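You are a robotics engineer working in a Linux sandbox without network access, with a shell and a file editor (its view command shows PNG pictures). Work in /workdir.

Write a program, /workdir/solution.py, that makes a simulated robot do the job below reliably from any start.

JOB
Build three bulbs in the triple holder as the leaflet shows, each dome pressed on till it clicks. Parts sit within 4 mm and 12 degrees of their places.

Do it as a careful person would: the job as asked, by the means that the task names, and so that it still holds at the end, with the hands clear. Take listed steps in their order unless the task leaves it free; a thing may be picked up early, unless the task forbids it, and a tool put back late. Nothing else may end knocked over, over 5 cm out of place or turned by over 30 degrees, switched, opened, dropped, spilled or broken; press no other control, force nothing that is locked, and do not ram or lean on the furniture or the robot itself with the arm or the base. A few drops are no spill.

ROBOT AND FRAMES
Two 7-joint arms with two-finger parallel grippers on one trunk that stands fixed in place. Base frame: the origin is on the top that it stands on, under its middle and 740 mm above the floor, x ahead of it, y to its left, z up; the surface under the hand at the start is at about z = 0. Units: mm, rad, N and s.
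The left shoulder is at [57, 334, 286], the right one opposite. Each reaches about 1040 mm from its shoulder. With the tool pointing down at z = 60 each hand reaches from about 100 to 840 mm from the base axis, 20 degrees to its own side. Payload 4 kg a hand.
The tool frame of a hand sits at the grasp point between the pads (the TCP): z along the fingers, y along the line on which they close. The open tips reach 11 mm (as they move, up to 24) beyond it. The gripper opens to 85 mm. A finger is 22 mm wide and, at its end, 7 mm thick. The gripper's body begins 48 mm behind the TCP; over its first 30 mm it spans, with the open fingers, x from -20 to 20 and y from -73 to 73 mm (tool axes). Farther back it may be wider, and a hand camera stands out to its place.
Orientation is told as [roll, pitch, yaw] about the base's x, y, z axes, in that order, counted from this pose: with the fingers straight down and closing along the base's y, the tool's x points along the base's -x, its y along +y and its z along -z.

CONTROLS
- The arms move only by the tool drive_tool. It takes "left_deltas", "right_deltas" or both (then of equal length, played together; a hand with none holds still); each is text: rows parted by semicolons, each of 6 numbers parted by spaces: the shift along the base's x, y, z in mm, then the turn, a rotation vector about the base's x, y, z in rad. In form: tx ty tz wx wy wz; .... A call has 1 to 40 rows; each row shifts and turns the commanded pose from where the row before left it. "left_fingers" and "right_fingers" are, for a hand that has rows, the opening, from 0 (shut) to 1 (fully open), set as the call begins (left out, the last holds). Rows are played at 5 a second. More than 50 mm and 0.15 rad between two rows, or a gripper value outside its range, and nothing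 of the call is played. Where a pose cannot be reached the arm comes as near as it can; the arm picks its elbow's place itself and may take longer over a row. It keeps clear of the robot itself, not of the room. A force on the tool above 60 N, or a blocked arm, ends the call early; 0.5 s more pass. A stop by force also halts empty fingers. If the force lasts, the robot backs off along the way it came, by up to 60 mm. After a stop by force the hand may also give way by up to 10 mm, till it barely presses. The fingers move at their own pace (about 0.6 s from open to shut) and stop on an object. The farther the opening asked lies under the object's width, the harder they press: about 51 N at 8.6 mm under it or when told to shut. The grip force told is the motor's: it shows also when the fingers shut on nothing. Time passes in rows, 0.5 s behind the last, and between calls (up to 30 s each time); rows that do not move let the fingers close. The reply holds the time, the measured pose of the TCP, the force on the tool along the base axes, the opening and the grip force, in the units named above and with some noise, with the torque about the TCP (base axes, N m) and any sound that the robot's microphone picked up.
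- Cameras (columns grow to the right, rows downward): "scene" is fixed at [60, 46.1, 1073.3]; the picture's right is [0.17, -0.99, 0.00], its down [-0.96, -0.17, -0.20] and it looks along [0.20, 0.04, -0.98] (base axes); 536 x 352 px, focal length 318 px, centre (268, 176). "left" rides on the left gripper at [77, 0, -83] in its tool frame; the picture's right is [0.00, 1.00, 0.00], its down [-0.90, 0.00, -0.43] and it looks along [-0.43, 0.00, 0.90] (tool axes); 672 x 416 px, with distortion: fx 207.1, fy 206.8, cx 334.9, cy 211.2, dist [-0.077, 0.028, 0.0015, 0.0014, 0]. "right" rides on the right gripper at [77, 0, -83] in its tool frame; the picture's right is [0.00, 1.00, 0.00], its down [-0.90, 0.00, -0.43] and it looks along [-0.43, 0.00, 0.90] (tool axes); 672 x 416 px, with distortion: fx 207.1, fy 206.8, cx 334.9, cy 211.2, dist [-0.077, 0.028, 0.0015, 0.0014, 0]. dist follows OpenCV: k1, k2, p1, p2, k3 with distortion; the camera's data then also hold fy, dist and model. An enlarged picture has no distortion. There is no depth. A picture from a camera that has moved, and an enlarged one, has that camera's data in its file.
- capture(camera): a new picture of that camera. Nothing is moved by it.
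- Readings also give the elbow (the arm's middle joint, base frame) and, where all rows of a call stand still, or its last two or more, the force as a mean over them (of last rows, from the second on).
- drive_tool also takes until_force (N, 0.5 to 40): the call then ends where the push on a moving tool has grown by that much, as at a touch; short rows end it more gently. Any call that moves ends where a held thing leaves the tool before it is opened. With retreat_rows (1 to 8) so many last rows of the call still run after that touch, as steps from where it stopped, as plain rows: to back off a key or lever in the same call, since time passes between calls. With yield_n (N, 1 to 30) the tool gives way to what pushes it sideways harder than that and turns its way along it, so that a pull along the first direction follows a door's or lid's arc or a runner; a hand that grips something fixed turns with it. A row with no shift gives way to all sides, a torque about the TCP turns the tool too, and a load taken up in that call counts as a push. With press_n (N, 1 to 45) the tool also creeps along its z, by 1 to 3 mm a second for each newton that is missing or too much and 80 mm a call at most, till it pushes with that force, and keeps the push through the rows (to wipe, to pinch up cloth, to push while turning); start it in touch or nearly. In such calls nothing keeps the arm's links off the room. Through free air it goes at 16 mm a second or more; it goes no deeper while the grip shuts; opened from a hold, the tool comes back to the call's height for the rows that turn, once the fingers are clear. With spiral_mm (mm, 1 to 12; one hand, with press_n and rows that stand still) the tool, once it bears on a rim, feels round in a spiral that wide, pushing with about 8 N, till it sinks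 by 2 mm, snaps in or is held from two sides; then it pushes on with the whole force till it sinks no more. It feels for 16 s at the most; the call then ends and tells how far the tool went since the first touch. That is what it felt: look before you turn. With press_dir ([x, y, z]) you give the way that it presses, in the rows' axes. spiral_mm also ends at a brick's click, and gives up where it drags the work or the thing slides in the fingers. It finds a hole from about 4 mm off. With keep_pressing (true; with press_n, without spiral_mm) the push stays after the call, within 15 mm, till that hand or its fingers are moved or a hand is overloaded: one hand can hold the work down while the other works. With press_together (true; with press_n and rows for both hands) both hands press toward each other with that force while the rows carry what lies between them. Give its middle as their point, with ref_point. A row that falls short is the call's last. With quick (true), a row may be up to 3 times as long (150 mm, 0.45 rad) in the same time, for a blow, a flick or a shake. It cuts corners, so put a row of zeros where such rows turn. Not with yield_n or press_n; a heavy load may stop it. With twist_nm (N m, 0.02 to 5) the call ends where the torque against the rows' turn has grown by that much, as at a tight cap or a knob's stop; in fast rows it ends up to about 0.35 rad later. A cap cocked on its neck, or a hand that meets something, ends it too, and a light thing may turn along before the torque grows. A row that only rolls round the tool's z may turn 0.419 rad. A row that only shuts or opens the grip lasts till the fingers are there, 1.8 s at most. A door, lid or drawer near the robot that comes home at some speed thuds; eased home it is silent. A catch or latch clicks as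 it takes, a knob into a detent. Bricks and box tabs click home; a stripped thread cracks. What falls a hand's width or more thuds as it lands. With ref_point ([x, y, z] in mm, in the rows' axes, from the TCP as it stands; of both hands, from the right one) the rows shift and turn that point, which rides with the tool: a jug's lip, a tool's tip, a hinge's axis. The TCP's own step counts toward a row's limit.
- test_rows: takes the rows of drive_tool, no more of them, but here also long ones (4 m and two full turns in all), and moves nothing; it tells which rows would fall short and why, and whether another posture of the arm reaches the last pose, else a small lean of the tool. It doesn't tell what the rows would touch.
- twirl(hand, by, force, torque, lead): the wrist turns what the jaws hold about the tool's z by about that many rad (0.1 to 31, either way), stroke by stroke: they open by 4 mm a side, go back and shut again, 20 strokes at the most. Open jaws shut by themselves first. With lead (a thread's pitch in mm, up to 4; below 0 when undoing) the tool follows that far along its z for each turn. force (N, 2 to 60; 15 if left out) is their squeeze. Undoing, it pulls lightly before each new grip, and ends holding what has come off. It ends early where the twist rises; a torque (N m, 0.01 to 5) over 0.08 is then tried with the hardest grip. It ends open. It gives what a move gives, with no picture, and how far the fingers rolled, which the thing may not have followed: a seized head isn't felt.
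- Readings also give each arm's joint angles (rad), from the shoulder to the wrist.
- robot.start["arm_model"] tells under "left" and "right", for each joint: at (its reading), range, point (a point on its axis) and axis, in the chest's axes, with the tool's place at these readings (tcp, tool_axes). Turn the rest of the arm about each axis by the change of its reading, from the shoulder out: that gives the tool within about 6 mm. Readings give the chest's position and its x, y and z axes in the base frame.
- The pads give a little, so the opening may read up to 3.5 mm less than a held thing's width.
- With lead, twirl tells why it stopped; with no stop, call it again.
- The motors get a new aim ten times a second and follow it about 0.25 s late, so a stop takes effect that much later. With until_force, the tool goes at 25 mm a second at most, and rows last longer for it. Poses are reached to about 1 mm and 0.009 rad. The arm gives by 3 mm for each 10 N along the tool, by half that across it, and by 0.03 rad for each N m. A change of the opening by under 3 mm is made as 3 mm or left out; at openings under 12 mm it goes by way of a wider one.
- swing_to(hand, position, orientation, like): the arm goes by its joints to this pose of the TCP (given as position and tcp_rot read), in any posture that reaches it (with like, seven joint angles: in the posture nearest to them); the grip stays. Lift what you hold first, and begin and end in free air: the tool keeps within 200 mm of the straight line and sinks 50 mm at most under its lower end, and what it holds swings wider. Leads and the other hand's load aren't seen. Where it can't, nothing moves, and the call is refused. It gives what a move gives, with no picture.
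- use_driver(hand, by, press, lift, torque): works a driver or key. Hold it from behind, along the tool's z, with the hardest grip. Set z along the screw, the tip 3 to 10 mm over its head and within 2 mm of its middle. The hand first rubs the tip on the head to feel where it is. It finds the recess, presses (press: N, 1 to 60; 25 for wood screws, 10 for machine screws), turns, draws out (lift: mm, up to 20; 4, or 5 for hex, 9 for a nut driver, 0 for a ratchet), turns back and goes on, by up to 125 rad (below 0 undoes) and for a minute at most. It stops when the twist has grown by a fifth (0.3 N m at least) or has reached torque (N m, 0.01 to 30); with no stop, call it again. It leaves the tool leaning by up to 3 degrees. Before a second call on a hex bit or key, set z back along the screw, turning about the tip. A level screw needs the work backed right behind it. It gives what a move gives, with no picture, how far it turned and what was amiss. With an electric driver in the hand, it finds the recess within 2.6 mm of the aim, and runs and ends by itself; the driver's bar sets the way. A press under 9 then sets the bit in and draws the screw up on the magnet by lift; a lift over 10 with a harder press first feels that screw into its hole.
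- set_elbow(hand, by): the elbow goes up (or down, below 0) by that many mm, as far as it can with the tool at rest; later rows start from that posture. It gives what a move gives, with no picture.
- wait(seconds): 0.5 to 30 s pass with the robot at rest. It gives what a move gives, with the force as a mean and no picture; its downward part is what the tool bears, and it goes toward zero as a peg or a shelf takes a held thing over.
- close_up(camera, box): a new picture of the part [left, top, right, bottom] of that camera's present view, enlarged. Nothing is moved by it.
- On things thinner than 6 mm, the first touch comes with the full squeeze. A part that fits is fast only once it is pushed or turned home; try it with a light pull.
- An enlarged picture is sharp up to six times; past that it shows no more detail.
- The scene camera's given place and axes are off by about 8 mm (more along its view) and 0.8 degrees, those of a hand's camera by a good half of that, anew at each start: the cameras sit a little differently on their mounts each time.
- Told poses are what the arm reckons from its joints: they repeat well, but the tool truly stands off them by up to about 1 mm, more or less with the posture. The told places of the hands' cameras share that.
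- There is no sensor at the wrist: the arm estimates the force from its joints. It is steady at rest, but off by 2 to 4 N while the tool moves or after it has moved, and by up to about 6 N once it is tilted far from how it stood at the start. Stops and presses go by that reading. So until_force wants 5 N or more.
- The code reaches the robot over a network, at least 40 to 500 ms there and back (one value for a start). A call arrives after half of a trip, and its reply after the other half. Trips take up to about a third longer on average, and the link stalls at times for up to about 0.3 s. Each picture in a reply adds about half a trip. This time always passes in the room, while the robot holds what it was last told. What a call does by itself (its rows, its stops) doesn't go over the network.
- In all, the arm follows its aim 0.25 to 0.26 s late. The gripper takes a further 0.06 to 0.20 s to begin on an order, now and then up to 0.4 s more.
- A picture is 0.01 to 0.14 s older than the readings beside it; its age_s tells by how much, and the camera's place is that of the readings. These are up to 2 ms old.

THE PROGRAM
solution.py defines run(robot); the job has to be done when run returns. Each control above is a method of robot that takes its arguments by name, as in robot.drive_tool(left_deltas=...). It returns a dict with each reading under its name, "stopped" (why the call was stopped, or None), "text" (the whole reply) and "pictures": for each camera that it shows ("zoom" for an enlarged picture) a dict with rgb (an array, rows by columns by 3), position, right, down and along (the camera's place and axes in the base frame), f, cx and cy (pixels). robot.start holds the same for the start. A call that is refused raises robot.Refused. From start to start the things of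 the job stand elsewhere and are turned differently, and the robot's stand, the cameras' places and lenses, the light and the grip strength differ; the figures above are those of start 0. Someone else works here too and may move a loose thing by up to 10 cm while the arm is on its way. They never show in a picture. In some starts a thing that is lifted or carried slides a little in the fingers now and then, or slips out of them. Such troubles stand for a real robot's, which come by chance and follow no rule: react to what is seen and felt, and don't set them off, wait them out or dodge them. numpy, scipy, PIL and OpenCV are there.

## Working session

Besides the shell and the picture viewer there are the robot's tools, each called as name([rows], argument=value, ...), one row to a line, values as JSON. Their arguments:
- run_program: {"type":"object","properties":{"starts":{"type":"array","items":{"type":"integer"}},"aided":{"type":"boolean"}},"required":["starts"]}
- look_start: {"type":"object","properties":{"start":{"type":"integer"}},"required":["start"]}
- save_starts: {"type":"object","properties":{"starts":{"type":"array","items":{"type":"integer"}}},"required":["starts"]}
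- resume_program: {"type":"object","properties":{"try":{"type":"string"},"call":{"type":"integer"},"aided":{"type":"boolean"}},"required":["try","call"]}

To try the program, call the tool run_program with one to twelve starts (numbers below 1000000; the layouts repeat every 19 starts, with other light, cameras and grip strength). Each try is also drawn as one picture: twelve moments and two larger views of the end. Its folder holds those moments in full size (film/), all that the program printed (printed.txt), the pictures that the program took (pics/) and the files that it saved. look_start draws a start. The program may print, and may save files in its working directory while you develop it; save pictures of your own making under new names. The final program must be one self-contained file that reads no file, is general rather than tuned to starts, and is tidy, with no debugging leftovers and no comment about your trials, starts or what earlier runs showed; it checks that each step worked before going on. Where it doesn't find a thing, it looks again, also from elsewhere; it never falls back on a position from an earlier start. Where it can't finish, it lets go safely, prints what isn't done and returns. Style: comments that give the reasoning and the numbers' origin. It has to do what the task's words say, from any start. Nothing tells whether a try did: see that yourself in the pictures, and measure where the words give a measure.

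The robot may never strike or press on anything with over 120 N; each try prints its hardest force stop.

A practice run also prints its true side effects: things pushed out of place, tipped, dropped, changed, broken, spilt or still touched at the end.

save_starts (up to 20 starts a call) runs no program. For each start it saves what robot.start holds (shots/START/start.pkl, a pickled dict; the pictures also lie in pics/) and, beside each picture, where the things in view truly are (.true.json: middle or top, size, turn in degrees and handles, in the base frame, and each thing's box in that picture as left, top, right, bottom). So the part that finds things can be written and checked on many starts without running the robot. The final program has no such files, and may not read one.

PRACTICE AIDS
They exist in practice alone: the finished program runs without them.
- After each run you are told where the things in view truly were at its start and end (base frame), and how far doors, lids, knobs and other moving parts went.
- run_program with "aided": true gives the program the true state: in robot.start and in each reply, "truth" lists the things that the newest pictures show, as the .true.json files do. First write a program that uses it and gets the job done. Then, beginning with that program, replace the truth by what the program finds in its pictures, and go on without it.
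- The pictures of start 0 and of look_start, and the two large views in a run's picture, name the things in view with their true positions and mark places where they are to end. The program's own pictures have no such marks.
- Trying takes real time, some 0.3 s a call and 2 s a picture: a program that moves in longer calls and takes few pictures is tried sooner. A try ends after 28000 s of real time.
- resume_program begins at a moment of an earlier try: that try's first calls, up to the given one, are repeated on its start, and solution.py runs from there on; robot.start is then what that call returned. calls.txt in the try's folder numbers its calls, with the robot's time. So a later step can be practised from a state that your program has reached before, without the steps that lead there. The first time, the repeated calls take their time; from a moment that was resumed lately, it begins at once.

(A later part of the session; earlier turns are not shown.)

```bash
cd /workdir && cat src/c_fit.py src/d_room.py
```

```text
# ---------------------------------------------------------------------------------------------
# Fitting outlines to pictures
# ---------------------------------------------------------------------------------------------

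# The outline of a convex set of points. Crossing it outward, the view's `field` falls (sign 1)
# or rises (-1); without a field any step in colour will do. It does not show behind the pieces
# in `behind`, nor outside the piece `within`.
Edge = namedtuple("Edge", "points field sign behind within", defaults=(None, 1, (), None))


def hull_of(uv):
    """Indices of the convex hull, in the order that puts its outside on the right."""
    return cv2.convexHull(uv.astype(np.float32), returnPoints=False)[:, 0]


def depth_inside(piece_uv, uv):
    """How many pixels each of `uv` lies inside the hull of `piece_uv`."""
    corners = piece_uv[hull_of(piece_uv)]
    sides = np.roll(corners, -1, 0) - corners
    inward = np.c_[-sides[:, 1], sides[:, 0]] / np.maximum(np.hypot(*sides.T), 1e-9)[:, None]
    return (uv @ inward.T - (corners * inward).sum(1)).min(1)


def trace(edge, project, count=64):
    """Points evenly spread over the part of an outline that the thing itself does not hide,
    with their outward normals in the picture."""
    uv = project(edge.points)
    loop = hull_of(uv)
    loop = np.r_[loop, loop[0]]
    sides = np.diff(uv[loop], axis=0)
    lengths = np.maximum(np.hypot(*sides.T), 1e-9)
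    ends = np.cumsum(lengths)
    along = (np.arange(count) + 0.5) / count * ends[-1]
    side = np.searchsorted(ends, along)
    rest = ((ends[side] - along) / lengths[side])[:, None]
    points = edge.points[loop[side]] * rest + edge.points[loop[side + 1]] * (1 - rest)
    normals = np.c_[sides[side, 1], -sides[side, 0]] / lengths[side, None]
    keep = np.ones(count, bool)
    for piece in edge.behind:
        keep &= depth_inside(project(piece), project(points)) < -1.5
    if edge.within is not None:
        keep &= depth_inside(project(edge.within), project(points)) > 2
    return points[keep], normals[keep]


def find_steps(view, edge, uv, normals, reach):
    """Search along the normals for the edge: how far out it lies, and whether it was found."""
    offsets = np.arange(-reach - 2, reach + 2.1, 0.5)
    places = uv[:, None] + offsets[:, None] * normals[:, None]

    def slope(field, blur):
        return 2 * gaussian_filter1d(sample(field, places), 2 * blur, axis=1, order=1, mode="nearest")

    # The step in colour tells just where an edge is; the field tells whether it is the right one.
    strength = np.sqrt(sum(slope(view.rgb[..., channel], 0.8) ** 2 for channel in range(3)))
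    if edge.field:
        strength *= ramp(-edge.sign * slope(getattr(view, edge.field), 1.5), 0.02, 0.15)
    best = strength[:, 4:-4].argmax(1) + 4
    before, peak, after = (strength[np.arange(len(uv)), best + step] for step in (-1, 0, 1))
    between = 0.25 * (before - after) / np.minimum(before - 2 * peak + after, -1e-6)
    return offsets[best] + between.clip(-0.5, 0.5), (peak > 2.5) & (peak >= before) & (peak >= after)


def fit(views, edges, place, start, spread, reaches, hidden=None):
    """Fit parameters so that the edges lie on those in the pictures.

    `place(x)` gives the thing's pose and the camera's fix (None to leave it); `spread` tells how
    far each parameter may be from its start. The search narrows through `reaches` (mm).
    Returns the parameters and the share of the outline in view that was found.
    """
    start, spread = np.array(start, float), np.array(spread, float)
    x, share = start.copy(), 0.0

    def projector(view, x):
        pose, fix = place(x)
        return lambda points: view.pixels(apply(pose, points), fix)

    for reach in reaches:
        marks, in_view = [], 0
        for view in views:
            project = projector(view, x)
            for edge in edges:
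                points, normals = trace(edge, project)
                shown = view.shows(project(points), hidden(view) if hidden else None)
                if shown.sum() < 3:
                    continue
                points, normals, uv = points[shown], normals[shown], project(points[shown])
                scale = view.scale(apply(place(x)[0], points.mean(0)))
                offsets, found = find_steps(view, edge, uv, normals, max(reach * scale, 1.5))
                marks.append((view, points[found], normals[found],
                              (uv + offsets[:, None] * normals)[found], scale))
                in_view += len(points)
        if sum(len(mark[1]) for mark in marks) < 8:
            return x, 0.0

        def misses(x):
            """In pixels."""
            return np.concatenate([((projector(view, x)(points) - found) * normals).sum(1)
                                   for view, points, normals, found, _ in marks])

        scales = np.concatenate([np.full(len(mark[1]), mark[4]) for mark in marks])
        # An edge is good to 0.4 pixels and the shapes to 0.15 mm; neighbouring marks share
        # their error, so four count as one.
        noise = np.hypot(0.4, 0.15 * scales)
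        tolerance = np.maximum(2 * noise, reach * scales / 2)
        for _ in range(4):
            miss = misses(x)
            slopes = np.stack([(misses(x + step) - miss) / 1e-4 for step in np.eye(len(x)) * 1e-4], 1)
            weights = 1 / (1 + (miss / tolerance) ** 2) ** 2 / (4 * noise ** 2)
            x = x - np.linalg.solve((slopes.T * weights) @ slopes + np.diag(spread ** -2),
                                    (slopes.T * weights) @ miss + (x - start) / spread ** 2)
        share = (np.abs(misses(x)) < 3 * noise).sum() / in_view
    return x, share


def contrast(view, edge, pose, shifts, hidden, slack=1.1):
    """For each shift in the picture, how well an outline parts its field from the rest, `slack`
    to either side of it."""
    def project(points):
        return view.pixels(apply(pose, points))

    points, normals = trace(edge, project, 40)
    uv = project(points) + shifts[:, None]
    inner = max(1.2, slack * view.scale(pose[:3, 3]))
    # Blur carries the white more than a pixel out over a darker ground.
    outer = max(inner, 2.5) if edge.field == "white" else inner
    field, shown = getattr(view, edge.field), view.shows(uv, hidden)
    # An outline that is mostly hidden proves little.
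    return (((sample(field, uv - inner * normals) - sample(field, uv + outer * normals)) * shown).sum(1)
            / np.maximum(shown.sum(1), 28))


# ---------------------------------------------------------------------------------------------
# The room
# ---------------------------------------------------------------------------------------------

# An upright obstacle: a rectangle of half sizes (a, b) with a rounded margin, from bottom to
# top. Its half size b shrinks by `taper` for each mm of height.
Solid = namedtuple("Solid", "x y yaw a b margin top bottom taper", defaults=(0.0, 0.0))

SHOULDERS = {"left": np.array([60.0, 330.0, 285.6]), "right": np.array([60.0, -330.0, 285.6])}
BASES = [Solid(x, y, 0, 0, 0, 50, 340) for x, y, _ in SHOULDERS.values()]
# The scene camera's mast: its foot, the bracket on it, and the pole that leans back from there.
MAST = [Solid(0, 0, 0, 0, 0, 48, 200), Solid(-20, 0, 0, 70, 22, 4, 220, 60),
        Solid(-100, 0, 0, 50, 0, 30, 900, 100)]
# The leaflet is folded like a roof; the boards are given as half length, half width, height.
LEAFLET = (210.0, 96.5, 265.0)
HOLDER = (134.65, 39.7, 18.0)
SPARE_BOARDS = ((120.0, 35.0, 22.0), (95.0, 28.0, 18.0))
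PITCH = 90.0  # between the holder's sockets


def solid_points(solid):
    """Points whose hull holds a solid."""
    loops = [block(solid.a, solid.b - solid.taper * z, z)[::2, None] + ring(solid.margin, 0, 12)
             for z in np.linspace(solid.bottom, solid.top, 5)]
    return apply(shift(solid.x, solid.y) @ turn(z=solid.yaw), np.vstack(loops).reshape(-1, 3))


def holder_edges():
    """The outlines of the holder's top and of its three sockets, in its own frame."""
    board = block(*HOLDER)
    flanges, collars = ([lathe(*profile) + [x, 0, 0] for x in (-PITCH, 0, PITCH)]
                        for profile in (((23.9, 18), (23.9, 22)), ((17.6, 22), (17.6, 44))))
    sockets = [[Edge(flange, "ruddy", -1, [collar], board), Edge(collar, "ruddy", -1, [flange], board)]
               for flange, collar in zip(flanges, collars)]
    return Edge(board, "ruddy", 1, flanges + collars), sockets


def distance_to(solids, points):
    """The least distance from any of the points to any of the solids; below zero inside."""
    least = np.inf
    for solid in solids:
        near = points[points[:, 2] < solid.top + 40]
        if not len(near):
            continue
        x, y, z = near[:, 0] - solid.x, near[:, 1] - solid.y, near[:, 2]
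        cos, sin = np.cos(solid.yaw), np.sin(solid.yaw)
        u = np.abs(x * cos + y * sin) - solid.a
        v = np.abs(y * cos - x * sin) - solid.b + solid.taper * np.minimum(z, solid.top)
        level = np.hypot(u.clip(0), v.clip(0)) + np.minimum(np.maximum(u, v), 0) - solid.margin
        upright = np.maximum(z - solid.top, solid.bottom - z if solid.bottom else -np.inf)
        distance = np.hypot(level.clip(0), upright.clip(0)) + np.minimum(np.maximum(level, upright), 0)
        least = min(least, distance.min())
    return least


class Room:
    """What is known of the bench: its green top, the walls, the leaflet, boards and parts."""

    CELL = 4.0
    GRID = np.stack(np.meshgrid(np.arange(-300, 1100, CELL), np.arange(-1100, 900, CELL),
                                indexing="ij"), -1)
    # The bench stands in a corner: wherever its top ends ahead or to the right, a wall may rise.
    WALLWARD = np.array([[np.cos(a), np.sin(a)] for a in np.arange(-110, 56, 2.5) * DEG])

    def __init__(self):
        self.green = np.zeros(self.GRID.shape[:2], bool)
        self.outline = None      # of the top, a convex polygon
        self.leaflet = None
        self.boards = []
        self.parts = []          # the loose parts
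        self.built = [0.0] * 3   # the height of what stands in each socket
        self.holder = None

    def level(self, z):
        return np.dstack([self.GRID, np.full(self.GRID.shape[:2], z)])

    def add_floor(self, view):
        """Note where a picture shows the bare top."""
        points = self.level(0.0)
        uv = view.pixels(points)
        green = view.shows(uv) & (sample(view.green, uv) > 0.7) & (view.steepness(points) > 0.35)
        self.green |= cv2.morphologyEx(green.astype(np.uint8), cv2.MORPH_OPEN, np.ones((3, 3))) > 0
        # Green patches elsewhere in the room are small beside the top.
        _, labels, stats, _ = cv2.connectedComponentsWithStats(self.green.astype(np.uint8))
        large = 1 + np.flatnonzero(stats[1:, cv2.CC_STAT_AREA] * self.CELL ** 2 > 150 ** 2)
        if len(large):
            self.outline = cv2.convexHull(self.GRID[np.isin(labels, large)].astype(np.float32))

    def inset(self, point):
        """How far a point lies inside the edge of the top."""
        return cv2.pointPolygonTest(self.outline, (float(point[0]), float(point[1])), True)

    def is_bare(self, point, radius):
        near = np.hypot(*(self.GRID - point[:2]).T).T < radius
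        return self.green[near].all()

    def best_rectangle(self, field, pattern, reach):
        """The place, yaw and score at which `pattern(u, v)` matches a map best."""
        steps = np.arange(-round(reach / self.CELL), round(reach / self.CELL) + 1) * self.CELL
        x, y = np.meshgrid(steps, steps, indexing="ij")

        def match(yaw):
            weights = pattern(x * np.cos(yaw) + y * np.sin(yaw), y * np.cos(yaw) - x * np.sin(yaw))
            score = cv2.filter2D(field.astype(np.float32), -1, weights.astype(np.float32),
                                 borderType=cv2.BORDER_CONSTANT)
            cell = np.unravel_index(score.argmax(), score.shape)
            return float(score[cell]), *self.GRID[cell], yaw

        rough = max(match(yaw) for yaw in np.arange(-180, 180, 4) * DEG)
        return max(match(rough[3] + step) for step in np.arange(-3, 3.1, 1) * DEG)

    def find_leaflet(self):
        """The leaflet stands where the top was never seen, with the top showing before it."""
        on_top = cv2.fillConvexPoly(np.zeros(self.green.shape, np.uint8), np.round(
            (self.outline[:, 0] - self.GRID[0, 0]) / self.CELL)[:, ::-1].astype(np.int32), 1)
        width, depth, height = LEAFLET

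        def pattern(u, v):
            front = v + depth
            under = (abs(u) < width) & (front > 0) & (front < 50)
            behind = (abs(u) < width - 40) & (front > 50) & (v < depth)
            before = (abs(u) < width + 30) & (front > -30) & (front < 50) & ~under
            return (under / under.sum() + behind / behind.sum() - before / before.sum()) / 3

        score, x, y, yaw = self.best_rectangle(on_top * (1 - 2.0 * self.green), pattern, 270)
        if score > 0.7:
            self.leaflet = Solid(x, y, yaw, width, depth, 5, height + 5, 0, depth / (height + 5))
        return self.leaflet is not None

    def find_boards(self, views):
        """Find the holder and the two spare boards on a map of where the pictures show wood."""
        points = self.level(HOLDER[2] + 1)
        wood, weight = np.zeros(self.green.shape), np.full(self.green.shape, 1e-3)
        for view in views:
            uv = view.pixels(points)
            hidden = view.robot | view.cover([solid_points(self.leaflet)], grow=2) | (view.white > 0.7)
            share = view.shows(uv, hidden) * view.steepness(points).clip(0) ** 6
            wood += share * sample(view.wood * ramp(view.ruddy, 0.7, 1.4), uv)
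            weight += share
        wood /= weight
        self.boards = []
        for size in (HOLDER,) + SPARE_BOARDS:
            def pattern(u, v):
                board = (abs(u) < size[0]) & (abs(v) < size[1])
                around = (abs(u) < size[0] + 16) & (abs(v) < size[1] + 16) & ~board
                if size is not HOLDER:
                    return board / board.sum() - around / around.sum()
                sockets = board & (np.hypot(wrap(u, PITCH), v) < 22)
                board &= ~sockets
                return board / board.sum() - around / around.sum() - 0.7 * sockets / sockets.sum()

            score, x, y, yaw = self.best_rectangle(wood, pattern, 165)
            # Till the cameras are calibrated the map is blurred, most of all the small sockets.
            if score > (0.15 if size is HOLDER else 0.35):
                self.boards.append(Solid(x, y, yaw, size[0], size[1], 2, size[2]))
                local = apply(turn(z=-yaw), points - [x, y, 0])
                wood[(abs(local[..., 0]) < size[0] + 10) & (abs(local[..., 1]) < size[1] + 10)] = 0
                if size is HOLDER:
                    self.holder = shift(x, y) @ turn(z=yaw)
            elif size is HOLDER:
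                return False
        return True

    def ground(self, point):
        """The height of what a thing at this place rests on."""
        probe = np.array([[point[0], point[1], 0.0]])
        return max([board.top for board in self.boards if distance_to([board], probe) < -4], default=0.0)

    def socket_solids(self):
        places = [apply(self.holder, [(index - 1) * PITCH, 0, 0]) for index in range(3)]
        # An empty socket is 44 high on a flange of radius 24; a bulb has a radius of 27.
        return [Solid(x, y, 0, 0, 0, 28 if top else 24, top or 44.0)
                for (x, y, _), top in zip(places, self.built)]

    def fixture_pieces(self):
        """Convex pieces over what could be taken for a loose part and is none."""
        return [solid_points(solid) for solid in [self.leaflet] + self.socket_solids()]

    def note_parts(self, views):
        """Bring the list of loose parts up to date with these pictures."""
        found = [part for view in views for part in scan(view, self)]
        kept = [part for part in self.parts if not any(part.gone_from(view) for view in views)]
        self.parts = []
        for part in sorted(found + kept, key=lambda part: -part.trust * (0.8 if part in kept else 1)):
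            # Two sightings this near are of one part: the better one counts.
            twins = [other for other in self.parts if apart(part.middle, other.middle)
                     < (20 if DRIVER in (part.kind, other.kind) else 36)]
            if twins:
                twins[0].tries = max(twins[0].tries, part.tries)
            else:
                self.parts.append(part)

    def parts_of(self, kind):
        """The loose parts of a kind, the surest first."""
        return [part for part in self.parts if part.kind is kind]

    def solids(self, without=None):
        """All obstacles but one: `without` is a part or a socket's number."""
        fixed = BASES + MAST + self.boards
        if self.leaflet is None:
            # Till the leaflet is found, it could stand anywhere.
            return fixed + [Solid(0, 0, 0, 2000, 2000, 0, LEAFLET[2] + 20)]
        sockets = self.socket_solids() if self.holder is not None else []
        return (fixed + [self.leaflet] + [solid for index, solid in enumerate(sockets) if index != without]
                + [part.solid() for part in self.parts if part is not without])

    def room_around(self, point):
        """How far a place on the top is from anything on it, and from its edge."""
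        return min(distance_to(self.solids(), point[None] + [0, 0, 5]), self.inset(point))

    def clearance(self, points, without=None, others=()):
        """How near these points come to anything in the room."""
        # The walls are known to about 20 mm, from pictures that show their foot at a slant.
        walls = (self.outline[:, 0] @ self.WALLWARD.T).max(0) - 20
        # Things stand on the top and fingers come close to it, so it counts as a little lower.
        return min((walls - points[:, :2] @ self.WALLWARD.T).min(), points[:, 2].min() + 4,
                   distance_to(self.solids(without) + list(others), points))
```

```bash
cd /workdir && ls runs | tail -12; cat dev/dbg.py; cat dev/chaos.py; cat tmp/lg.sh; cat tmp/ed.py
```

```text
034_start59
034_start60
034_start62
034_start65
034_start72
034_start74
035_start101
035_start102
035_start103
035_start104
035_start105
035_start106


# ======== dev hooks ========
import pickle,time,functools,traceback
np.set_printoptions(precision=2,suppress=True,linewidth=200)
_S=dict(n=0,job=None,depth=0,t0=time.time())
def log(*a):
    j=_S['job']; t=j.link.readings['clock'] if j else 0
    open("log.txt","a").write(f"{t:7.1f} "+"  "*_S['depth']+" ".join(map(str,a))+"\n")
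_print=print
def print(*a):
    log('PRINT',*a); _print(f"{_S['job'].link.readings['clock']:.0f}",*a)
def _d(x):
    if isinstance(x,Part): return f"<{x.kind.name} {x.middle.round(1)} yaw {np.degrees(bearing(x.pose[:2,0])):.0f} zz {x.pose[2,2]:.2f} s{x.score:.2f} t{x.trust:.2f} o{int(x.oriented)}>"
    if isinstance(x,Pick): return f'Pick({x.arm.side} h{x.heading/DEG:.0f} l{x.held.lean/DEG:.0f} w{x.width:.1f})'
    if isinstance(x,Kind): return x.name
    if isinstance(x,Arm): return x.side
    if isinstance(x,View): return f"V{getattr(x,'n','?')}"
    if isinstance(x,np.ndarray):
        if x.shape==(4,4): return f"P{x[:3,3].round(2)}h{np.degrees(bearing(x[:2,0])):.1f}z{x[:3,2].round(3).tolist()}"
        return str(x.round(3).tolist()) if x.size<12 else f'arr{x.shape}'
    if isinstance(x,(list,tuple)): return '('+', '.join(_d(y) for y in x[:14])+')'
    if isinstance(x,(float,np.floating)): return f'{x:.2f}'
    if callable(x): return 'fn'
    return str(x)
def _wrap(f,name,skip=0,after=None):
    @functools.wraps(f)
    def g(*a,**k):
        log(name,*[_d(x) for x in a[skip:]]); _S['depth']+=1; t=time.process_time()
        try:
            r=f(*a,**k)
            if r is not None or after: log('->',_d(r),after(*a) if after else '',f'cpu{time.process_time()-t:.1f}')
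            return r
        except Trouble as e:
            log('!!',e); raise
        finally: _S['depth']-=1
    return g
for _n in 'calibrate search inspect next_pair fetch take set_down find_seat insert lower press touch settle shed draw_clear finish recover face'.split():
    if hasattr(Job,_n): setattr(Job,_n,_wrap(getattr(Job,_n),_n,1,{'calibrate':lambda j,a:f'{a.fix[:3]} {np.degrees(a.fix[3:])} {_d(a.holder)}'}.get(_n)))
measure_held=_wrap(measure_held,'measure_held'); is_home=_wrap(is_home,'is_home'); turn_to_pocket=_wrap(turn_to_pocket,'pocket')
Room.note_parts=_wrap(Room.note_parts,'note_parts',1,lambda r,v:'\n'+'\n'.join(' '*20+_d(p) for p in r.parts if len(v)>1 or not getattr(p,'_seen',0) and not setattr(p,'_seen',1)))
_vi=View.__init__
def _vinit(self,picture,arm):
    _vi(self,picture,arm); self.n=_S['n']; _S['n']+=1
    pic={k:v for k,v in picture.items() if k!='rgb'}; pic['png']=cv2.imencode('.png',picture['rgb'][...,::-1])[1]
    r=arm.room
    pickle.dump(dict(picture=pic,side=arm.side,readings={k:v for k,v in arm.link.readings.items() if k not in('pictures','truth')},fix=arm.fix,cast=arm.cast,
        held=arm.held and (arm.held.kind.name,arm.held.pose),holder=arm.holder,
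        room=dict(outline=r.outline,leaflet=r.leaflet and tuple(r.leaflet),boards=[tuple(b) for b in r.boards],holder=r.holder,built=list(r.built),parts=[(p.kind.name,p.pose) for p in r.parts])),open(f'v{self.n:03d}.pkl','wb'))
    log(f'V{self.n}',arm.side,'f',round(picture['f']))
View.__init__=_vinit
_call=Link.call
def _lcall(self,control,**k):
    r=_call(self,control,**k); _S['calls']=_S.get('calls',0)+1
    side=k.get('hand') or ('left' if 'left_deltas' in k else 'right')
    log('.',control[:5],side[0],len(k.get(side+'_deltas','').split(';')),{a.replace(side+'_',''):round(b,2) for a,b in k.items() if isinstance(b,(int,float))} or '',r[side+'_position'],'F',r[side+'_ft_force'],'g',r[side+'_finger_gap'],'q3',r[side+'_joint angles'][2],'ez',round(r[side+'_elbow'][2]),r['stopped'] or '',r.get('heard') or '','REACH' if 'out of reach' in r['text'] else '')
    return r
Link.call=_lcall
_test=Arm.test
def _atest(self,legs):
    ok=_test(self,legs)
    if not ok: log('test failed',self.side,_d(legs[-1][1]))
    return ok
Arm.test=_atest
_ji=Job.__init__
def _jinit(self,robot):
    _ji(self,robot); _S['job']=self
Job.__init__=_jinit
_run=run
def run(robot):
    try: _run(robot)
    except Exception:
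        log(traceback.format_exc()); raise
    finally: _print('filled',_S['job'].filled,'views',_S['n'],'calls',_S.get('calls'),'cpu',round(time.process_time()),'wall',round(time.time()-_S['t0']))

# ======== practice only: drop one part of each kind on its way ========
_C=dict(todo=None,on=False)
_ins=Job.insert
def _cinsert(self,arm,socket):
    if _C['todo'] is None:
        _C['rng']=np.random.default_rng(int(abs(self.link.robot.start['left_position'][0]*1000)+self.link.readings['clock']*10))
        _C['todo']={k:int(_C['rng'].integers(3)) for k in KINDS if k.name.split()[0] in CHAOS}
    k=arm.held.kind
    if k in _C['todo']:
        _C['todo'][k]-=1
        _C['on']=_C['todo'][k]<0
    try: return _ins(self,arm,socket)
    finally: _C['on']=False
Job.insert=_cinsert
_follow=Arm.follow
def _cfollow(self,legs):
    if not(_C['on'] and self.held): return _follow(self,legs)
    _C['on']=False; k=self.held.kind; del _C['todo'][k]
    rows=[self.row_count(*l) for l in legs]; at=int(_C['rng'].integers(sum(rows)))
    for leg,n in zip(legs,rows):
        if at>=n: _follow(self,[leg]); at-=n; continue
        P=self.leg(leg[0],leg[1],n,leg[2])
        if at: _follow(self,[(leg[0],P[at],leg[2])])
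        log('CHAOS drop',k.name,self.pose[:3,3].round()); _print('drop',k.name,self.pose[:3,3].round())
        g=self.held.gap; self.held.gap=None
        self.drive((P[at:]+[P[-1]]*3)[:4],min(g+12,85)); self.set_gap(k.grip)
        raise Trouble(f"a {k.name} slipped")
Arm.follow=_cfollow
_cap=Arm.capture
def _tcap(self):
    r=self.link.robot.capture(camera=self.side); v=View(r['pictures'][self.side],self)
    t=r.get('truth'); t=t.get('things') if isinstance(t,dict) else t
    if t: log('TRUTH',[(x['name'].split()[-1][:4],*[round(c) for c in x['centre']]) for x in t if 'centre' in x and x['name'].split()[-1] in('housing','driver','plate','dome') and round(x['centre'][2]) not in {'housing':(35,59),'driver':(19,69),'plate':(8,98),'dome':(16,104)}[x['name'].split()[-1]]] or '')
    return v
Arm.capture=_tcap
CHAOS=('housing','driver','diode','dome')
#!/bin/bash
# lg.sh RUN from to [width]: log between sim times
awk -v a=$2 -v b=$3 '{t=$1+0; if ($1 ~ /^[0-9]+\.[0-9]$/) cur=t} cur>=a && cur<=b' /workdir/runs/$1*/log.txt | sed -E 's/stopped in row ([0-9]+) \([a-z]+ hand\): the force on the tool changed.*told/TOUCH\1/; s/z\[0.0, 0.0, 1.0\]//g; s/  cpu0\.[0-9]//' | cut -c1-${4:-170}
import sys
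def edit(path,*pairs):
    p='/workdir/src/'+path; s=open(p).read()
    for a,b in zip(pairs[::2],pairs[1::2]):
        if s.count(a)!=1: print('!! no unique match',s.count(a),path,repr(a[:70])); continue
        s=s.replace(a,b)
    open(p,'w').write(s)
def replace_def(path,name,new):
    """replace a def (function or method) by name, up to the next line at the same or lower indent"""
    p='/workdir/src/'+path; L=open(p).read().split('\n')
    i=[k for k,l in enumerate(L) if l.strip().startswith(f'def {name}(')]
    assert len(i)==1,(name,i); i=i[0]; ind=len(L[i])-len(L[i].lstrip()); j=i+1
    while j<len(L) and (not L[j].strip() or len(L[j])-len(L[j].lstrip())>ind): j+=1
    while not L[j-1].strip(): j-=1
    L[i:j]=new.strip('\n').split('\n') if new.strip() else []
    open(p,'w').write('\n'.join(L))
```

```bash
cd /workdir && cat runs/035_start105/printed.txt | cut -c1-260 | head -50; grep -n "TROUBLE\|Trouble\|refused" runs/035_start105/log.txt | cut -c1-220 | head -30
```

```text
drop housing [309.  76. 130.]
210 Trying again: a housing slipped.
218 Trying again: a housing is not in its place.
223 Trying again: a housing is not where it was.
258 Trying again: a housing is not where it was.
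303 Trying again: a housing has moved.
313 Trying again: a housing is not where it was.
488 Trying again: a housing has moved.
500 Trying again: a housing has moved.
516 Trying again: a housing has moved.
637 Trying again: a housing is not where it was.
801 Trying again: swing_to was refused: it found no way there; nothing moved.
801 Trying again: swing_to was refused: it found no way there; nothing moved.
801 Trying again: swing_to was refused: it found no way there; nothing moved.
801 Trying again: swing_to was refused: it found no way there; nothing moved.
801 Trying again: swing_to was refused: it found no way there; nothing moved.
801 Trying again: swing_to was refused: it found no way there; nothing moved.
801 Trying again: swing_to was refused: it found no way there; nothing moved.
801 Trying again: swing_to was refused: it found no way there; nothing moved.
801 Trying again: swing_to was refused: it found no way there; nothing moved.
801 Trying again: swing_to was refused: it found no way there; nothing moved.
801 Trying again: swing_to was refused: it found no way there; nothing moved.
801 Trying again: swing_to was refused: it found no way there; nothing moved.
801 Trying again: swing_to was refused: it found no way there; nothing moved.
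801 Trying again: swing_to was refused: it found no way there; nothing moved.
801 Stopped: swing_to was refused: it found no way there; nothing moved. Not fitted: 3 of the drivers, 3 of the diode plates, 3 of the domes.
801 The right hand could not be cleared away: swing_to was refused: it found no way there; nothing moved.
filled [1, 1, 1] views 99 calls 282 cpu 80 wall 776
1109:  801.3   !! swing_to was refused: it found no way there; nothing moved
1110:  801.3 PRINT Trying again: swing_to was refused: it found no way there; nothing moved.
1112:  801.3   !! swing_to was refused: it found no way there; nothing moved
1113:  801.3 PRINT Trying again: swing_to was refused: it found no way there; nothing moved.
1115:  801.3   !! swing_to was refused: it found no way there; nothing moved
1116:  801.3 PRINT Trying again: swing_to was refused: it found no way there; nothing moved.
1118:  801.3   !! swing_to was refused: it found no way there; nothing moved
1119:  801.3 PRINT Trying again: swing_to was refused: it found no way there; nothing moved.
1121:  801.3   !! swing_to was refused: it found no way there; nothing moved
1122:  801.3 PRINT Trying again: swing_to was refused: it found no way there; nothing moved.
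1124:  801.3   !! swing_to was refused: it found no way there; nothing moved
1125:  801.3 PRINT Trying again: swing_to was refused: it found no way there; nothing moved.
1127:  801.3   !! swing_to was refused: it found no way there; nothing moved
1128:  801.3 PRINT Trying again: swing_to was refused: it found no way there; nothing moved.
1130:  801.3   !! swing_to was refused: it found no way there; nothing moved
1131:  801.3 PRINT Trying again: swing_to was refused: it found no way there; nothing moved.
1133:  801.3   !! swing_to was refused: it found no way there; nothing moved
1134:  801.3 PRINT Trying again: swing_to was refused: it found no way there; nothing moved.
1136:  801.3   !! swing_to was refused: it found no way there; nothing moved
1137:  801.3 PRINT Trying again: swing_to was refused: it found no way there; nothing moved.
1139:  801.3   !! swing_to was refused: it found no way there; nothing moved
1140:  801.3 PRINT Trying again: swing_to was refused: it found no way there; nothing moved.
1142:  801.3   !! swing_to was refused: it found no way there; nothing moved
1143:  801.3 PRINT Trying again: swing_to was refused: it found no way there; nothing moved.
1145:  801.3   !! swing_to was refused: it found no way there; nothing moved
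1146:  801.3 PRINT Trying again: swing_to was refused: it found no way there; nothing moved.
1148:  801.3   !! swing_to was refused: it found no way there; nothing moved
1149:  801.3 PRINT Trying again: swing_to was refused: it found no way there; nothing moved.
1151:  801.3   !! swing_to was refused: it found no way there; nothing moved
1152:  801.3 PRINT Stopped: swing_to was refused: it found no way there; nothing moved. Not fitted: 3 of the drivers, 3 of the diode plates, 3 of the domes.
```

```bash
cd /workdir && tmp/lg.sh 035_start105 205 520 190 | grep -v "^ *[0-9.]* *\. " | head -170
```

```text
  206.9   CHAOS drop housing [309.  76. 130.]
  210.0   !! a housing slipped
  210.0 PRINT Trying again: a housing slipped.
  210.0 recover
  210.0   shed left
  213.9   face [272.7, -7.0, 0.0] 300 (left, right)
  215.5     -> left
  215.5   V25 left f 207
  215.5   TRUTH [('hous', 302, 51, 53)]
  215.5   note_parts (V25)
  215.5     -> None 
                    <diode plate [ 201.6 -134.3    2. ] yaw 0 zz 1.00 s0.99 t0.75 o1>
                    <dome [445.3  -1.7  11. ] yaw -0 zz 1.00 s0.98 t0.69 o1>
                    <dome [509.  172.9  11. ] yaw -0 zz 1.00 s0.99 t0.74 o1>
                    <dome [361.5 444.1  11. ] yaw -0 zz 1.00 s0.90 t0.69 o1>
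                    <housing [ 80.8 194.6  58. ] yaw -0 zz 1.00 s0.93 t0.62 o0>
                    <diode plate [ 377.8 -452.3    2. ] yaw -0 zz 1.00 s1.00 t0.60 o1>
                    <housing [302.7  58.4  58. ] yaw -0 zz 1.00 s0.55 t0.48 o0>
                    <diode plate [ 414.  -202.4    2. ] yaw -0 zz 1.00 s1.00 t0.54 o1>
                    <driver [ 205.7 -489.7   32. ] yaw 0 zz 1.00 s0.60 t0.43 o1>
                    <driver [ 481.8 -368.3   32. ] yaw 0 zz 1.00 s0.60 t0.42 o1>
                    <driver [ 376.  -294.2   32. ] yaw 0 zz 1.00 s0.60 t0.39 o1> cpu0.6
  215.5 finish 1
  215.5   face [299.687, -75.17, 94.5] 255 (left, right) 1
  218.3     -> left
  218.3   V26 left f 598
  218.3   is_home V26 housing P[299.69 -75.17   0.  ]h90.0
  218.3     -> False
  218.3   !! a housing is not in its place
  218.3 PRINT Trying again: a housing is not in its place.
  218.3 recover
  218.3   face [261.7, -8.7, 0.0] 300 (left, right)
  220.4     -> left
  220.4   V27 left f 207
  220.4   TRUTH [('hous', 302, 51, 53)]
  220.4   note_parts (V27)
  220.4     -> None 
                    <diode plate [ 201.6 -134.7    2. ] yaw 0 zz 1.00 s0.98 t0.76 o1>
                    <dome [445.5  -2.   11. ] yaw -0 zz 1.00 s0.98 t0.67 o1>
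                    <housing [303.7  58.   58. ] yaw -0 zz 1.00 s0.55 t0.47 o0> cpu0.7
  220.4 next_pair housing
  220.4   -> (<housing [303.7  58.   58. ] yaw -0 zz 1.00 s0.55 t0.47 o0>, 1)
  220.4 inspect <housing [303.7  58.   58. ] yaw -0 zz 1.00 s0.55 t0.47 o0>
  220.4   face [303.668, 58.046, 58.0] 215.00
  223.4     -> left
  223.4   V28 left f 429
  223.4   V29 left f 207
  223.4   TRUTH [('hous', 302, 51, 53)]
  223.4   note_parts (V28, V29)
  223.4     -> None 
                    <diode plate [ 201.6 -134.7    2. ] yaw 0 zz 1.00 s0.98 t0.76 o1>
                    <dome [509.  172.9  11. ] yaw -0 zz 1.00 s0.99 t0.74 o1>
                    <dome [361.5 444.1  11. ] yaw -0 zz 1.00 s0.90 t0.69 o1>
                    <dome [445.5  -2.   11. ] yaw -0 zz 1.00 s0.98 t0.67 o1>
                    <housing [ 80.8 194.6  58. ] yaw -0 zz 1.00 s0.93 t0.62 o0>
                    <diode plate [ 377.8 -452.3    2. ] yaw -0 zz 1.00 s1.00 t0.60 o1>
                    <diode plate [ 414.  -202.4    2. ] yaw -0 zz 1.00 s1.00 t0.54 o1>
                    <driver [ 205.7 -489.7   32. ] yaw 0 zz 1.00 s0.60 t0.43 o1>
                    <driver [ 481.8 -368.3   32. ] yaw 0 zz 1.00 s0.60 t0.42 o1>
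                    <driver [ 376.  -294.2   32. ] yaw 0 zz 1.00 s0.60 t0.39 o1> cpu1.4
  223.4   !! a housing is not where it was
  223.4 PRINT Trying again: a housing is not where it was.
  223.4 recover
  227.1   face [265.1, 124.7, 0.0] 300 (left, right)
  228.7     -> left
  228.7   V30 left f 207
  228.7   TRUTH [('hous', 302, 51, 53)]
  228.7   note_parts (V30)
  228.7     -> None 
 cpu1.3
  228.7 next_pair housing
  228.7   search housing
  228.7     face [560.0, -350.0, 0.0] 360.00 (right)
  239.4       -> right
  239.4     V31 right f 207
  239.4     TRUTH [('hous', 302, 51, 53)]
  239.4     note_parts (V31)
  239.4       -> None 
                    <diode plate [ 377.7 -452.1    2. ] yaw -0 zz 1.00 s0.90 t0.54 o1>
                    <driver [ 484.9 -368.9   32. ] yaw 0 zz 1.00 s0.60 t0.37 o1> cpu0.2
  239.4     face [320.0, -600.0, 0.0] 360.00 (right)
  242.9       -> right
  242.9     V32 right f 207
  242.9     TRUTH [('hous', 302, 51, 53)]
  242.9     note_parts (V32)
  242.9       -> None 
                    <diode plate [ 378.2 -452.3    2. ] yaw 0 zz 1.00 s0.97 t0.62 o1>
                    <driver [ 209.1 -489.2   32. ] yaw 0 zz 1.00 s0.60 t0.37 o1> cpu0.3
  242.9     face [320.0, -330.0, 0.0] 360.00 (right)
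  247.1       -> right
  247.1     V33 right f 207
  247.1     TRUTH [('hous', 302, 51, 53)]
  247.1     note_parts (V33)
  247.1       -> None 
                    <diode plate [ 378.1 -452.7    2. ] yaw -0 zz 1.00 s1.00 t0.72 o1>
                    <diode plate [ 413.6 -203.     2. ] yaw -0 zz 1.00 s0.99 t0.71 o1>
                    <driver [ 373.6 -294.8   32. ] yaw 0 zz 1.00 s0.60 t0.50 o1>
                    <driver [ 208.  -482.4   32. ] yaw 0 zz 1.00 s0.60 t0.35 o1>
                    <housing [301.6  52.7  76. ] yaw -0 zz 1.00 s0.90 t0.30 o0> cpu0.9
  247.1   -> (<housing [301.6  52.7  76. ] yaw -0 zz 1.00 s0.90 t0.30 o0>, 1)  cpu1.8
  247.1 inspect <housing [301.6  52.7  76. ] yaw -0 zz 1.00 s0.90 t0.30 o0>
  247.1   face [301.588, 52.724, 76.0] 215.00
  257.7     -> left
  257.7   V34 left f 390
  257.7   V35 left f 207
  257.7   TRUTH [('hous', 302, 51, 53)]
  257.7   note_parts (V34, V35)
  257.7     -> None 
                    <diode plate [ 201.6 -134.7    2. ] yaw 0 zz 1.00 s0.98 t0.76 o1>
                    <dome [509.  172.9  11. ] yaw -0 zz 1.00 s0.99 t0.74 o1>
                    <diode plate [ 378.1 -452.7    2. ] yaw -0 zz 1.00 s1.00 t0.72 o1>
                    <diode plate [ 413.6 -203.     2. ] yaw -0 zz 1.00 s0.99 t0.71 o1>
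                    <dome [361.5 444.1  11. ] yaw -0 zz 1.00 s0.90 t0.69 o1>
                    <dome [445.5  -2.   11. ] yaw -0 zz 1.00 s0.98 t0.67 o1>
                    <housing [ 80.8 194.6  58. ] yaw -0 zz 1.00 s0.93 t0.62 o0>
                    <diode plate [328.1  41.   32.4] yaw -17 zz -0.73 s0.36 t0.40 o1>
                    <driver [ 373.6 -294.8   32. ] yaw 0 zz 1.00 s0.60 t0.50 o1>
                    <driver [ 484.9 -368.9   32. ] yaw 0 zz 1.00 s0.60 t0.37 o1>
                    <driver [ 208.  -482.4   32. ] yaw 0 zz 1.00 s0.60 t0.35 o1> cpu1.3
  257.7   !! a housing is not where it was
  257.7 PRINT Trying again: a housing is not where it was.
  257.7 recover
  261.4   face [263.7, 119.1, 0.0] 300 (left, right)
  263.3     -> left
  263.3   V36 left f 207
  263.3   TRUTH [('hous', 302, 51, 53)]
  263.3   note_parts (V36)
  263.3     -> None 
                    <diode plate [328.1  41.   32.4] yaw -17 zz -0.73 s0.36 t0.40 o1> cpu1.1
  263.3 next_pair housing
  263.3   search housing
  263.3     face [430.0, -480.0, 0.0] 300.00 (right)
  272.6       -> right
  272.6     V37 right f 207
  272.6     TRUTH [('hous', 302, 51, 53)]
  272.6     note_parts (V37)
  272.6       -> None 
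                    <diode plate [ 378.3 -452.4    2. ] yaw 0 zz 1.00 s0.92 t0.74 o1>
                    <driver [ 482.  -367.5   32. ] yaw 0 zz 1.00 s0.60 t0.46 o1>
                    <driver [ 209.6 -481.8   32. ] yaw 0 zz 1.00 s0.60 t0.29 o1> cpu0.2
  272.6     face [200.0, -560.0, 0.0] 300.00 (right)
  276.1       -> right
  276.1     V38 right f 207
  276.1     TRUTH [('hous', 302, 51, 53)]
  276.1     note_parts (V38)
  276.1       -> None 
                    <diode plate [ 378.3 -452.4    2. ] yaw -0 zz 1.00 s1.00 t0.60 o1>
                    <driver [ 207.  -489.5   32. ] yaw 0 zz 1.00 s0.60 t0.49 o1> cpu0.2
  276.1     face [430.0, -180.0, 0.0] 300.00 (right)
  282.1       -> right
  282.1     V39 right f 207
  282.1     TRUTH [('hous', 302, 51, 53)]
  282.1     note_parts (V39)
  282.1       -> None 
                    <diode plate [ 414.  -203.2    2. ] yaw 0 zz 1.00 s0.76 t0.64 o1>
                    <driver [ 374.6 -294.1   32. ] yaw 0 zz 1.00 s0.60 t0.42 o1>
                    <housing [301.6  52.4  76. ] yaw 0 zz 1.00 s0.90 t0.40 o0> cpu0.8
  282.1   -> (<housing [301.6  52.4  76. ] yaw 0 zz 1.00 s0.90 t0.40 o0>, 1)  cpu1.6
  282.1 inspect <housing [301.6  52.4  76. ] yaw 0 zz 1.00 s0.90 t0.40 o0>
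  282.1   face [301.638, 52.379, 76.0] 215.00
  293.9     -> left
  293.9   V40 left f 392
  293.9   V41 left f 207
  293.9   TRUTH [('hous', 302, 51, 53)]
  293.9   note_parts (V40, V41)
  293.9     -> None 
                    <diode plate [ 201.6 -134.7    2. ] yaw 0 zz 1.00 s0.98 t0.76 o1>
                    <dome [509.  172.9  11. ] yaw -0 zz 1.00 s0.99 t0.74 o1>
                    <dome [361.5 444.1  11. ] yaw -0 zz 1.00 s0.90 t0.69 o1>
                    <dome [445.5  -2.   11. ] yaw -0 zz 1.00 s0.98 t0.67 o1>
```

```bash
cd /workdir && tmp/lg.sh 035_start105 760 801.3 190 | head -50
```

```text
  761.3     . drive l 4  [300.1, -74.8, 123.2] F [0.5, -0.8, 1.7] g 52.0 q3 -0.274 ez 633   
  762.2     . drive l 1  [300.4, -74.0, 119.0] F [-0.4, -0.5, 0.9] g 52.0 q3 -0.278 ez 632   
  763.2     . drive l 1  [299.9, -75.5, 114.9] F [-0.1, 0.1, -0.5] g 52.0 q3 -0.274 ez 629   
  766.9     . drive l 15 {'until_force': 18} [300.3, -74.9, 92.4] F [0.7, 5.0, 13.6] g 52.0 q3 -0.265 ez 621   
  766.9     -> True
  768.9   . drive l 3 {'fingers': 0.79} [299.9, -74.6, 92.4] F [1.0, -0.1, 0.6] g 66.8 q3 -0.264 ez 621   
  770.8   . drive l 6  [299.9, -75.5, 126.6] F [0.7, 0.1, -0.5] g 66.8 q3 -0.284 ez 634   
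  771.7   . drive l 1  [300.1, -74.9, 132.2] F [1.4, 0.3, 1.3] g 66.8 q3 -0.288 ez 636   
  771.7 finish 1
  771.7   face [299.687, -75.17, 94.5] 255 (left, right) 1
  774.2     . drive l 7  [299.1, 2.7, 172.3] F [2.3, 0.3, 0.5] g 66.8 q3 -0.122 ez 676   
  774.2     -> left
  774.2   V95 left f 602
  774.2   is_home V95 housing P[299.69 -75.17   0.  ]h90.0
  774.2     -> True
  774.2 next_pair driver
  774.2   -> (<driver [ 375.5 -295.1   32. ] yaw 61 zz 1.00 s0.97 t1.09 o1>, 2)
  774.2 inspect <driver [ 375.5 -295.1   32. ] yaw 61 zz 1.00 s0.97 t1.09 o1>
  774.2   face [375.482, -295.136, 32.0] 215.00
  777.8     . drive l 11  [257.1, 300.7, 291.0] F [1.2, -1.2, 0.1] g 66.8 q3 0.274 ez 693   
  780.7     . drive l 11  [214.9, 598.6, 410.5] F [0.5, -1.0, 0.3] g 66.8 q3 1.012 ez 706   
  784.4     . swing l 1  [215.2, 598.5, 410.2] F [1.0, -1.1, 1.9] g 66.8 q3 0.525 ez 707   
  787.8     . drive r 11  [298.2, -294.7, 132.5] F [0.5, -1.5, -0.2] g 66.1 q3 -1.529 ez 619   
  787.8     -> right
  787.8   V96 right f 489
  787.8   V97 right f 207
  787.8   TRUTH 
  787.8   note_parts (V96, V97)
  787.8     -> None 
                    <driver [ 375.4 -293.8   32. ] yaw -120 zz 1.00 s0.85 t1.43 o1>
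                    <diode plate [ 415.2 -202.2    2. ] yaw -0 zz 1.00 s0.93 t1.29 o1>
                    <diode plate [ 378.  -452.5    2. ] yaw 0 zz 1.00 s1.00 t1.05 o1>
                    <diode plate [ 201.6 -133.7    2. ] yaw 0 zz 1.00 s0.92 t1.01 o1>
                    <dome [445.3  -1.3  11. ] yaw 0 zz 1.00 s0.99 t0.96 o1>
                    <dome [362.5 443.4  11. ] yaw 0 zz 1.00 s0.97 t0.57 o1>
                    <dome [509.5 172.8  11. ] yaw 0 zz 1.00 s0.99 t0.56 o1>
                    <driver [ 207.  -489.5   32. ] yaw 0 zz 1.00 s0.60 t0.49 o1>
                    <driver [ 482.  -367.5   32. ] yaw 0 zz 1.00 s0.60 t0.46 o1> cpu0.6
  787.8   -> <driver [ 375.4 -293.8   32. ] yaw -120 zz 1.00 s0.85 t1.43 o1>
  787.8 fetch <driver [ 375.4 -293.8   32. ] yaw -120 zz 1.00 s0.85 t1.43 o1> 2
  791.1   . drive r 3 {'fingers': 0.27} [298.5, -295.1, 132.8] F [0.6, -1.6, -0.2] g 22.9 q3 -1.527 ez 620   
  793.8   . drive r 9  [376.1, -294.3, 93.8] F [-2.1, -0.9, 0.1] g 22.9 q3 -2.056 ez 625   
  793.8   take <driver [ 375.4 -293.8   32. ] yaw -120 zz 1.00 s0.85 t1.43 o1> Pick(right h60 l0 w10.0)
  793.8     V98 right f 1233
  796.6     . drive r 8 {'until_force': 12} [374.1, -294.8, 53.9] F [-0.3, 0.2, 0.9] g 22.9 q3 -2.18 ez 608   
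  798.3     . drive r 3 {'fingers': 0.0} [373.9, -294.8, 53.7] F [-0.4, 0.1, 1.1] g 10.4 q3 -2.182 ez 608   
  799.6     . drive r 3  [373.4, -294.1, 78.7] F [0.9, 0.2, -2.5] g 10.4 q3 -2.093 ez 620   
  799.6   -> (right, 2)
  799.6 insert right 2
  801.3   . drive r 3  [372.8, -294.4, 170.4] F [-0.1, 1.7, -1.3] g 10.4 q3 -1.845 ez 658   
```

```bash
cd /workdir && cat runs/035_start102/printed.txt | cut -c1-200 | head -40; grep -n "REACH" runs/035_start102/log.txt | cut -c1-200 | head -8
```

```text
126 Trying again: a housing is not where it was.
drop housing [449.  32. 170.]
252 Trying again: a housing slipped.
257 Trying again: a housing is not in its place.
322 Trying again: a housing has moved.
326 Trying again: the left arm fell 18 mm short.
329 Trying again: the left arm fell 30 mm short.
333 Trying again: the left arm fell 26 mm short.
336 Trying again: the left arm fell 24 mm short.
340 Trying again: the left arm fell 15 mm short.
drop driver [ 306. -387.  100.]
524 Trying again: a driver slipped.
542 Trying again: a driver is not in its place.
549 Trying again: there was no room to take a driver.
559 Trying again: there was no room to take a driver.
568 Trying again: there was no room to take a driver.
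578 Trying again: there was no room to take a driver.
587 Trying again: there was no room to take a driver.
596 Trying again: there was no room to take a driver.
606 Trying again: there was no room to take a driver.
614 Trying again: there was no room to take a driver.
624 Trying again: there was no room to take a driver.
633 Trying again: there was no room to take a driver.
642 Trying again: there was no room to take a driver.
651 Trying again: there was no room to take a driver.
660 Stopped: there was no room to take a driver. Not fitted: 1 of the drivers, 3 of the diode plates, 3 of the domes.
filled [1, 2, 2] views 109 calls 290 cpu 112 wall 746
478:  323.7   . drive l 5  [399.8, 23.0, 64.8] F [1.4, 4.7, -2.2] g 67.6 q3 0.419 ez 544   REACH
479:  324.5   . drive l 3  [399.5, 24.9, 67.0] F [-0.5, 4.0, -2.6] g 67.6 q3 0.422 ez 546   REACH
480:  325.3   . drive l 3  [400.3, 26.4, 68.0] F [-0.3, 3.4, -2.1] g 67.6 q3 0.426 ez 548   REACH
481:  326.1   . drive l 2  [400.1, 28.0, 69.7] F [0.6, 2.6, -1.4] g 67.6 q3 0.412 ez 555   REACH
485:  326.9   . drive l 5  [399.5, 30.1, 71.9] F [1.4, 2.0, -2.3] g 67.6 q3 0.415 ez 557   REACH
486:  327.7   . drive l 4  [399.1, 32.4, 73.6] F [0.4, 2.0, -2.4] g 67.6 q3 0.393 ez 561   REACH
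487:  328.5   . drive l 4  [399.5, 34.0, 76.3] F [0.4, 1.7, -2.4] g 67.6 q3 0.398 ez 565   REACH
488:  329.2   . drive l 4  [399.9, 36.1, 77.7] F [0.2, 1.8, -1.4] g 67.6 q3 0.401 ez 566   REACH
```

```bash
cd /workdir && sed -n 455,520p runs/035_start102/log.txt | cut -c1-200; grep -n "323\.\|324\." runs/035_start102/calls.txt | cut -c1-600 | head -5
```

```text
                    <diode plate [ 434.3 -309.9    2. ] yaw -0 zz 1.00 s1.00 t0.71 o1>
                    <diode plate [ 161.3 -211.6    2. ] yaw -0 zz 1.00 s0.88 t0.67 o1>
                    <dome [344.3  66.2  11. ] yaw -0 zz 1.00 s0.69 t0.53 o1>
                    <dome [386.4 390.3  11. ] yaw 0 zz 1.00 s0.90 t0.66 o1>
                    <diode plate [ 357.7 -339.6    2. ] yaw 0 zz 1.00 s1.00 t0.63 o1>
                    <dome [170.7 100.3  11. ] yaw 0 zz 1.00 s0.78 t0.58 o1>
                    <driver [ 389.7 -178.2   32. ] yaw 0 zz 1.00 s0.60 t0.48 o1>
                    <driver [ 314.6 -428.9   32. ] yaw 0 zz 1.00 s0.60 t0.39 o1> cpu1.1
  304.5   -> <housing [424.9 -27.9  26.6] yaw 117 zz 0.28 s0.75 t1.29 o0>  cpu1.4
  304.5 fetch <housing [424.9 -27.9  26.6] yaw 117 zz 0.28 s0.75 t1.29 o0> 0
  310.1   . drive r 9  [284.3, -333.9, 271.1] F [-0.8, 1.0, 1.1] g 66.4 q3 -0.072 ez 701   
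  313.2   . drive r 9  [214.7, -598.0, 409.6] F [-0.3, 1.1, 1.6] g 66.4 q3 0.511 ez 707   
  314.4   . drive l 3 {'fingers': 0.79} [215.0, 598.1, 409.2] F [-0.6, 1.2, -1.4] g 67.6 q3 0.684 ez 706   
  316.6   . drive l 7  [388.0, 486.9, 302.6] F [0.0, 2.4, -1.7] g 67.6 q3 0.565 ez 698   
  318.8   . drive l 8  [470.8, 269.5, 196.3] F [0.7, 4.2, -1.7] g 67.6 q3 0.192 ez 684   
  321.4   . drive l 9  [405.0, 11.0, 90.7] F [1.4, 4.0, -2.7] g 67.6 q3 0.297 ez 586   
  322.4   . drive l 2  [405.4, 11.2, 55.0] F [-0.1, 2.5, 0.1] g 67.6 q3 0.382 ez 536   
  322.4   take <housing [424.9 -27.9  26.6] yaw 117 zz 0.28 s0.75 t1.29 o0> Pick(left h297 l52 w54.2)
  322.4     V45 left f 749
  322.4     !! a housing has moved
  322.4   !! a housing has moved
  322.4 PRINT Trying again: a housing has moved.
  322.4 recover
  323.7   . drive l 5  [399.8, 23.0, 64.8] F [1.4, 4.7, -2.2] g 67.6 q3 0.419 ez 544   REACH
  324.5   . drive l 3  [399.5, 24.9, 67.0] F [-0.5, 4.0, -2.6] g 67.6 q3 0.422 ez 546   REACH
  325.3   . drive l 3  [400.3, 26.4, 68.0] F [-0.3, 3.4, -2.1] g 67.6 q3 0.426 ez 548   REACH
  326.1   . drive l 2  [400.1, 28.0, 69.7] F [0.6, 2.6, -1.4] g 67.6 q3 0.412 ez 555   REACH
  326.1   !! the left arm fell 18 mm short
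  326.1 PRINT Trying again: the left arm fell 18 mm short.
  326.1 recover
  326.9   . drive l 5  [399.5, 30.1, 71.9] F [1.4, 2.0, -2.3] g 67.6 q3 0.415 ez 557   REACH
  327.7   . drive l 4  [399.1, 32.4, 73.6] F [0.4, 2.0, -2.4] g 67.6 q3 0.393 ez 561   REACH
  328.5   . drive l 4  [399.5, 34.0, 76.3] F [0.4, 1.7, -2.4] g 67.6 q3 0.398 ez 565   REACH
  329.2   . drive l 4  [399.9, 36.1, 77.7] F [0.2, 1.8, -1.4] g 67.6 q3 0.401 ez 566   REACH
  329.2   !! the left arm fell 30 mm short
  329.2 PRINT Trying again: the left arm fell 30 mm short.
  329.2 recover
  330.2   . drive l 5  [399.7, 40.6, 82.0] F [-0.6, 3.7, -2.2] g 67.6 q3 0.374 ez 574   REACH
  331.0   . drive l 4  [399.3, 42.6, 84.1] F [0.1, 3.6, -1.5] g 67.6 q3 0.379 ez 579   REACH
  331.8   . drive l 4  [398.7, 44.2, 85.8] F [-0.3, 4.0, -1.6] g 67.6 q3 0.363 ez 581   REACH
  332.6   . drive l 3  [398.2, 46.3, 88.1] F [0.1, 4.3, -1.5] g 67.6 q3 0.367 ez 584   REACH
  332.6   !! the left arm fell 26 mm short
  332.6 PRINT Trying again: the left arm fell 26 mm short.
  332.6 recover
  333.6   . drive l 5  [398.1, 51.3, 93.1] F [-0.6, 2.9, -1.4] g 67.6 q3 0.326 ez 593   REACH
  334.4   . drive l 4  [397.8, 54.4, 96.0] F [0.4, 2.8, -1.2] g 67.6 q3 0.312 ez 597   REACH
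  335.1   . drive l 3  [397.4, 56.2, 98.1] F [0.1, 3.2, -1.4] g 67.6 q3 0.293 ez 601   REACH
  336.0   . drive l 3  [396.9, 58.4, 100.3] F [0.7, 3.4, -1.3] g 67.6 q3 0.284 ez 603   REACH
  336.0   !! the left arm fell 24 mm short
  336.0 PRINT Trying again: the left arm fell 24 mm short.
  336.0 recover
  337.0   . drive l 5  [396.5, 64.2, 105.9] F [1.5, 4.6, -1.5] g 67.6 q3 0.234 ez 613   REACH
  338.0   . drive l 4  [394.9, 69.5, 110.0] F [0.7, 4.2, -0.7] g 67.6 q3 0.185 ez 619   REACH
  339.0   . drive l 3  [392.8, 74.9, 116.3] F [0.4, 4.9, -1.1] g 67.6 q3 0.12 ez 626   REACH
  339.8   . drive l 2  [392.8, 77.1, 118.4] F [0.3, 4.7, -2.2] g 67.6 q3 0.124 ez 628   REACH
  339.8   !! the left arm fell 15 mm short
  339.8 PRINT Trying again: the left arm fell 15 mm short.
  339.8 recover
  341.4   . drive l 5  [385.4, 99.8, 139.7] F [1.3, 2.4, -1.7] g 67.6 q3 -0.246 ez 646   REACH
  342.3   . drive l 1  [383.0, 105.6, 143.9] F [-0.1, 3.5, -2.4] g 67.6 q3 -0.382 ez 648   
  342.3   face [392.8, 77.1, 0.0] 300 (left, right)
  346.2     . drive l 8  [352.9, 143.8, 216.5] F [0.3, 2.3, -1.1] g 67.6 q3 0.033 ez 699   
  346.2     -> left  cpu0.1
  346.2   V46 left f 207
  346.2   TRUTH [('hous', 436, -48, 19)]
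  346.2   note_parts (V46)
221:221 323.7 s drive_tool
222:222 324.5 s drive_tool
```

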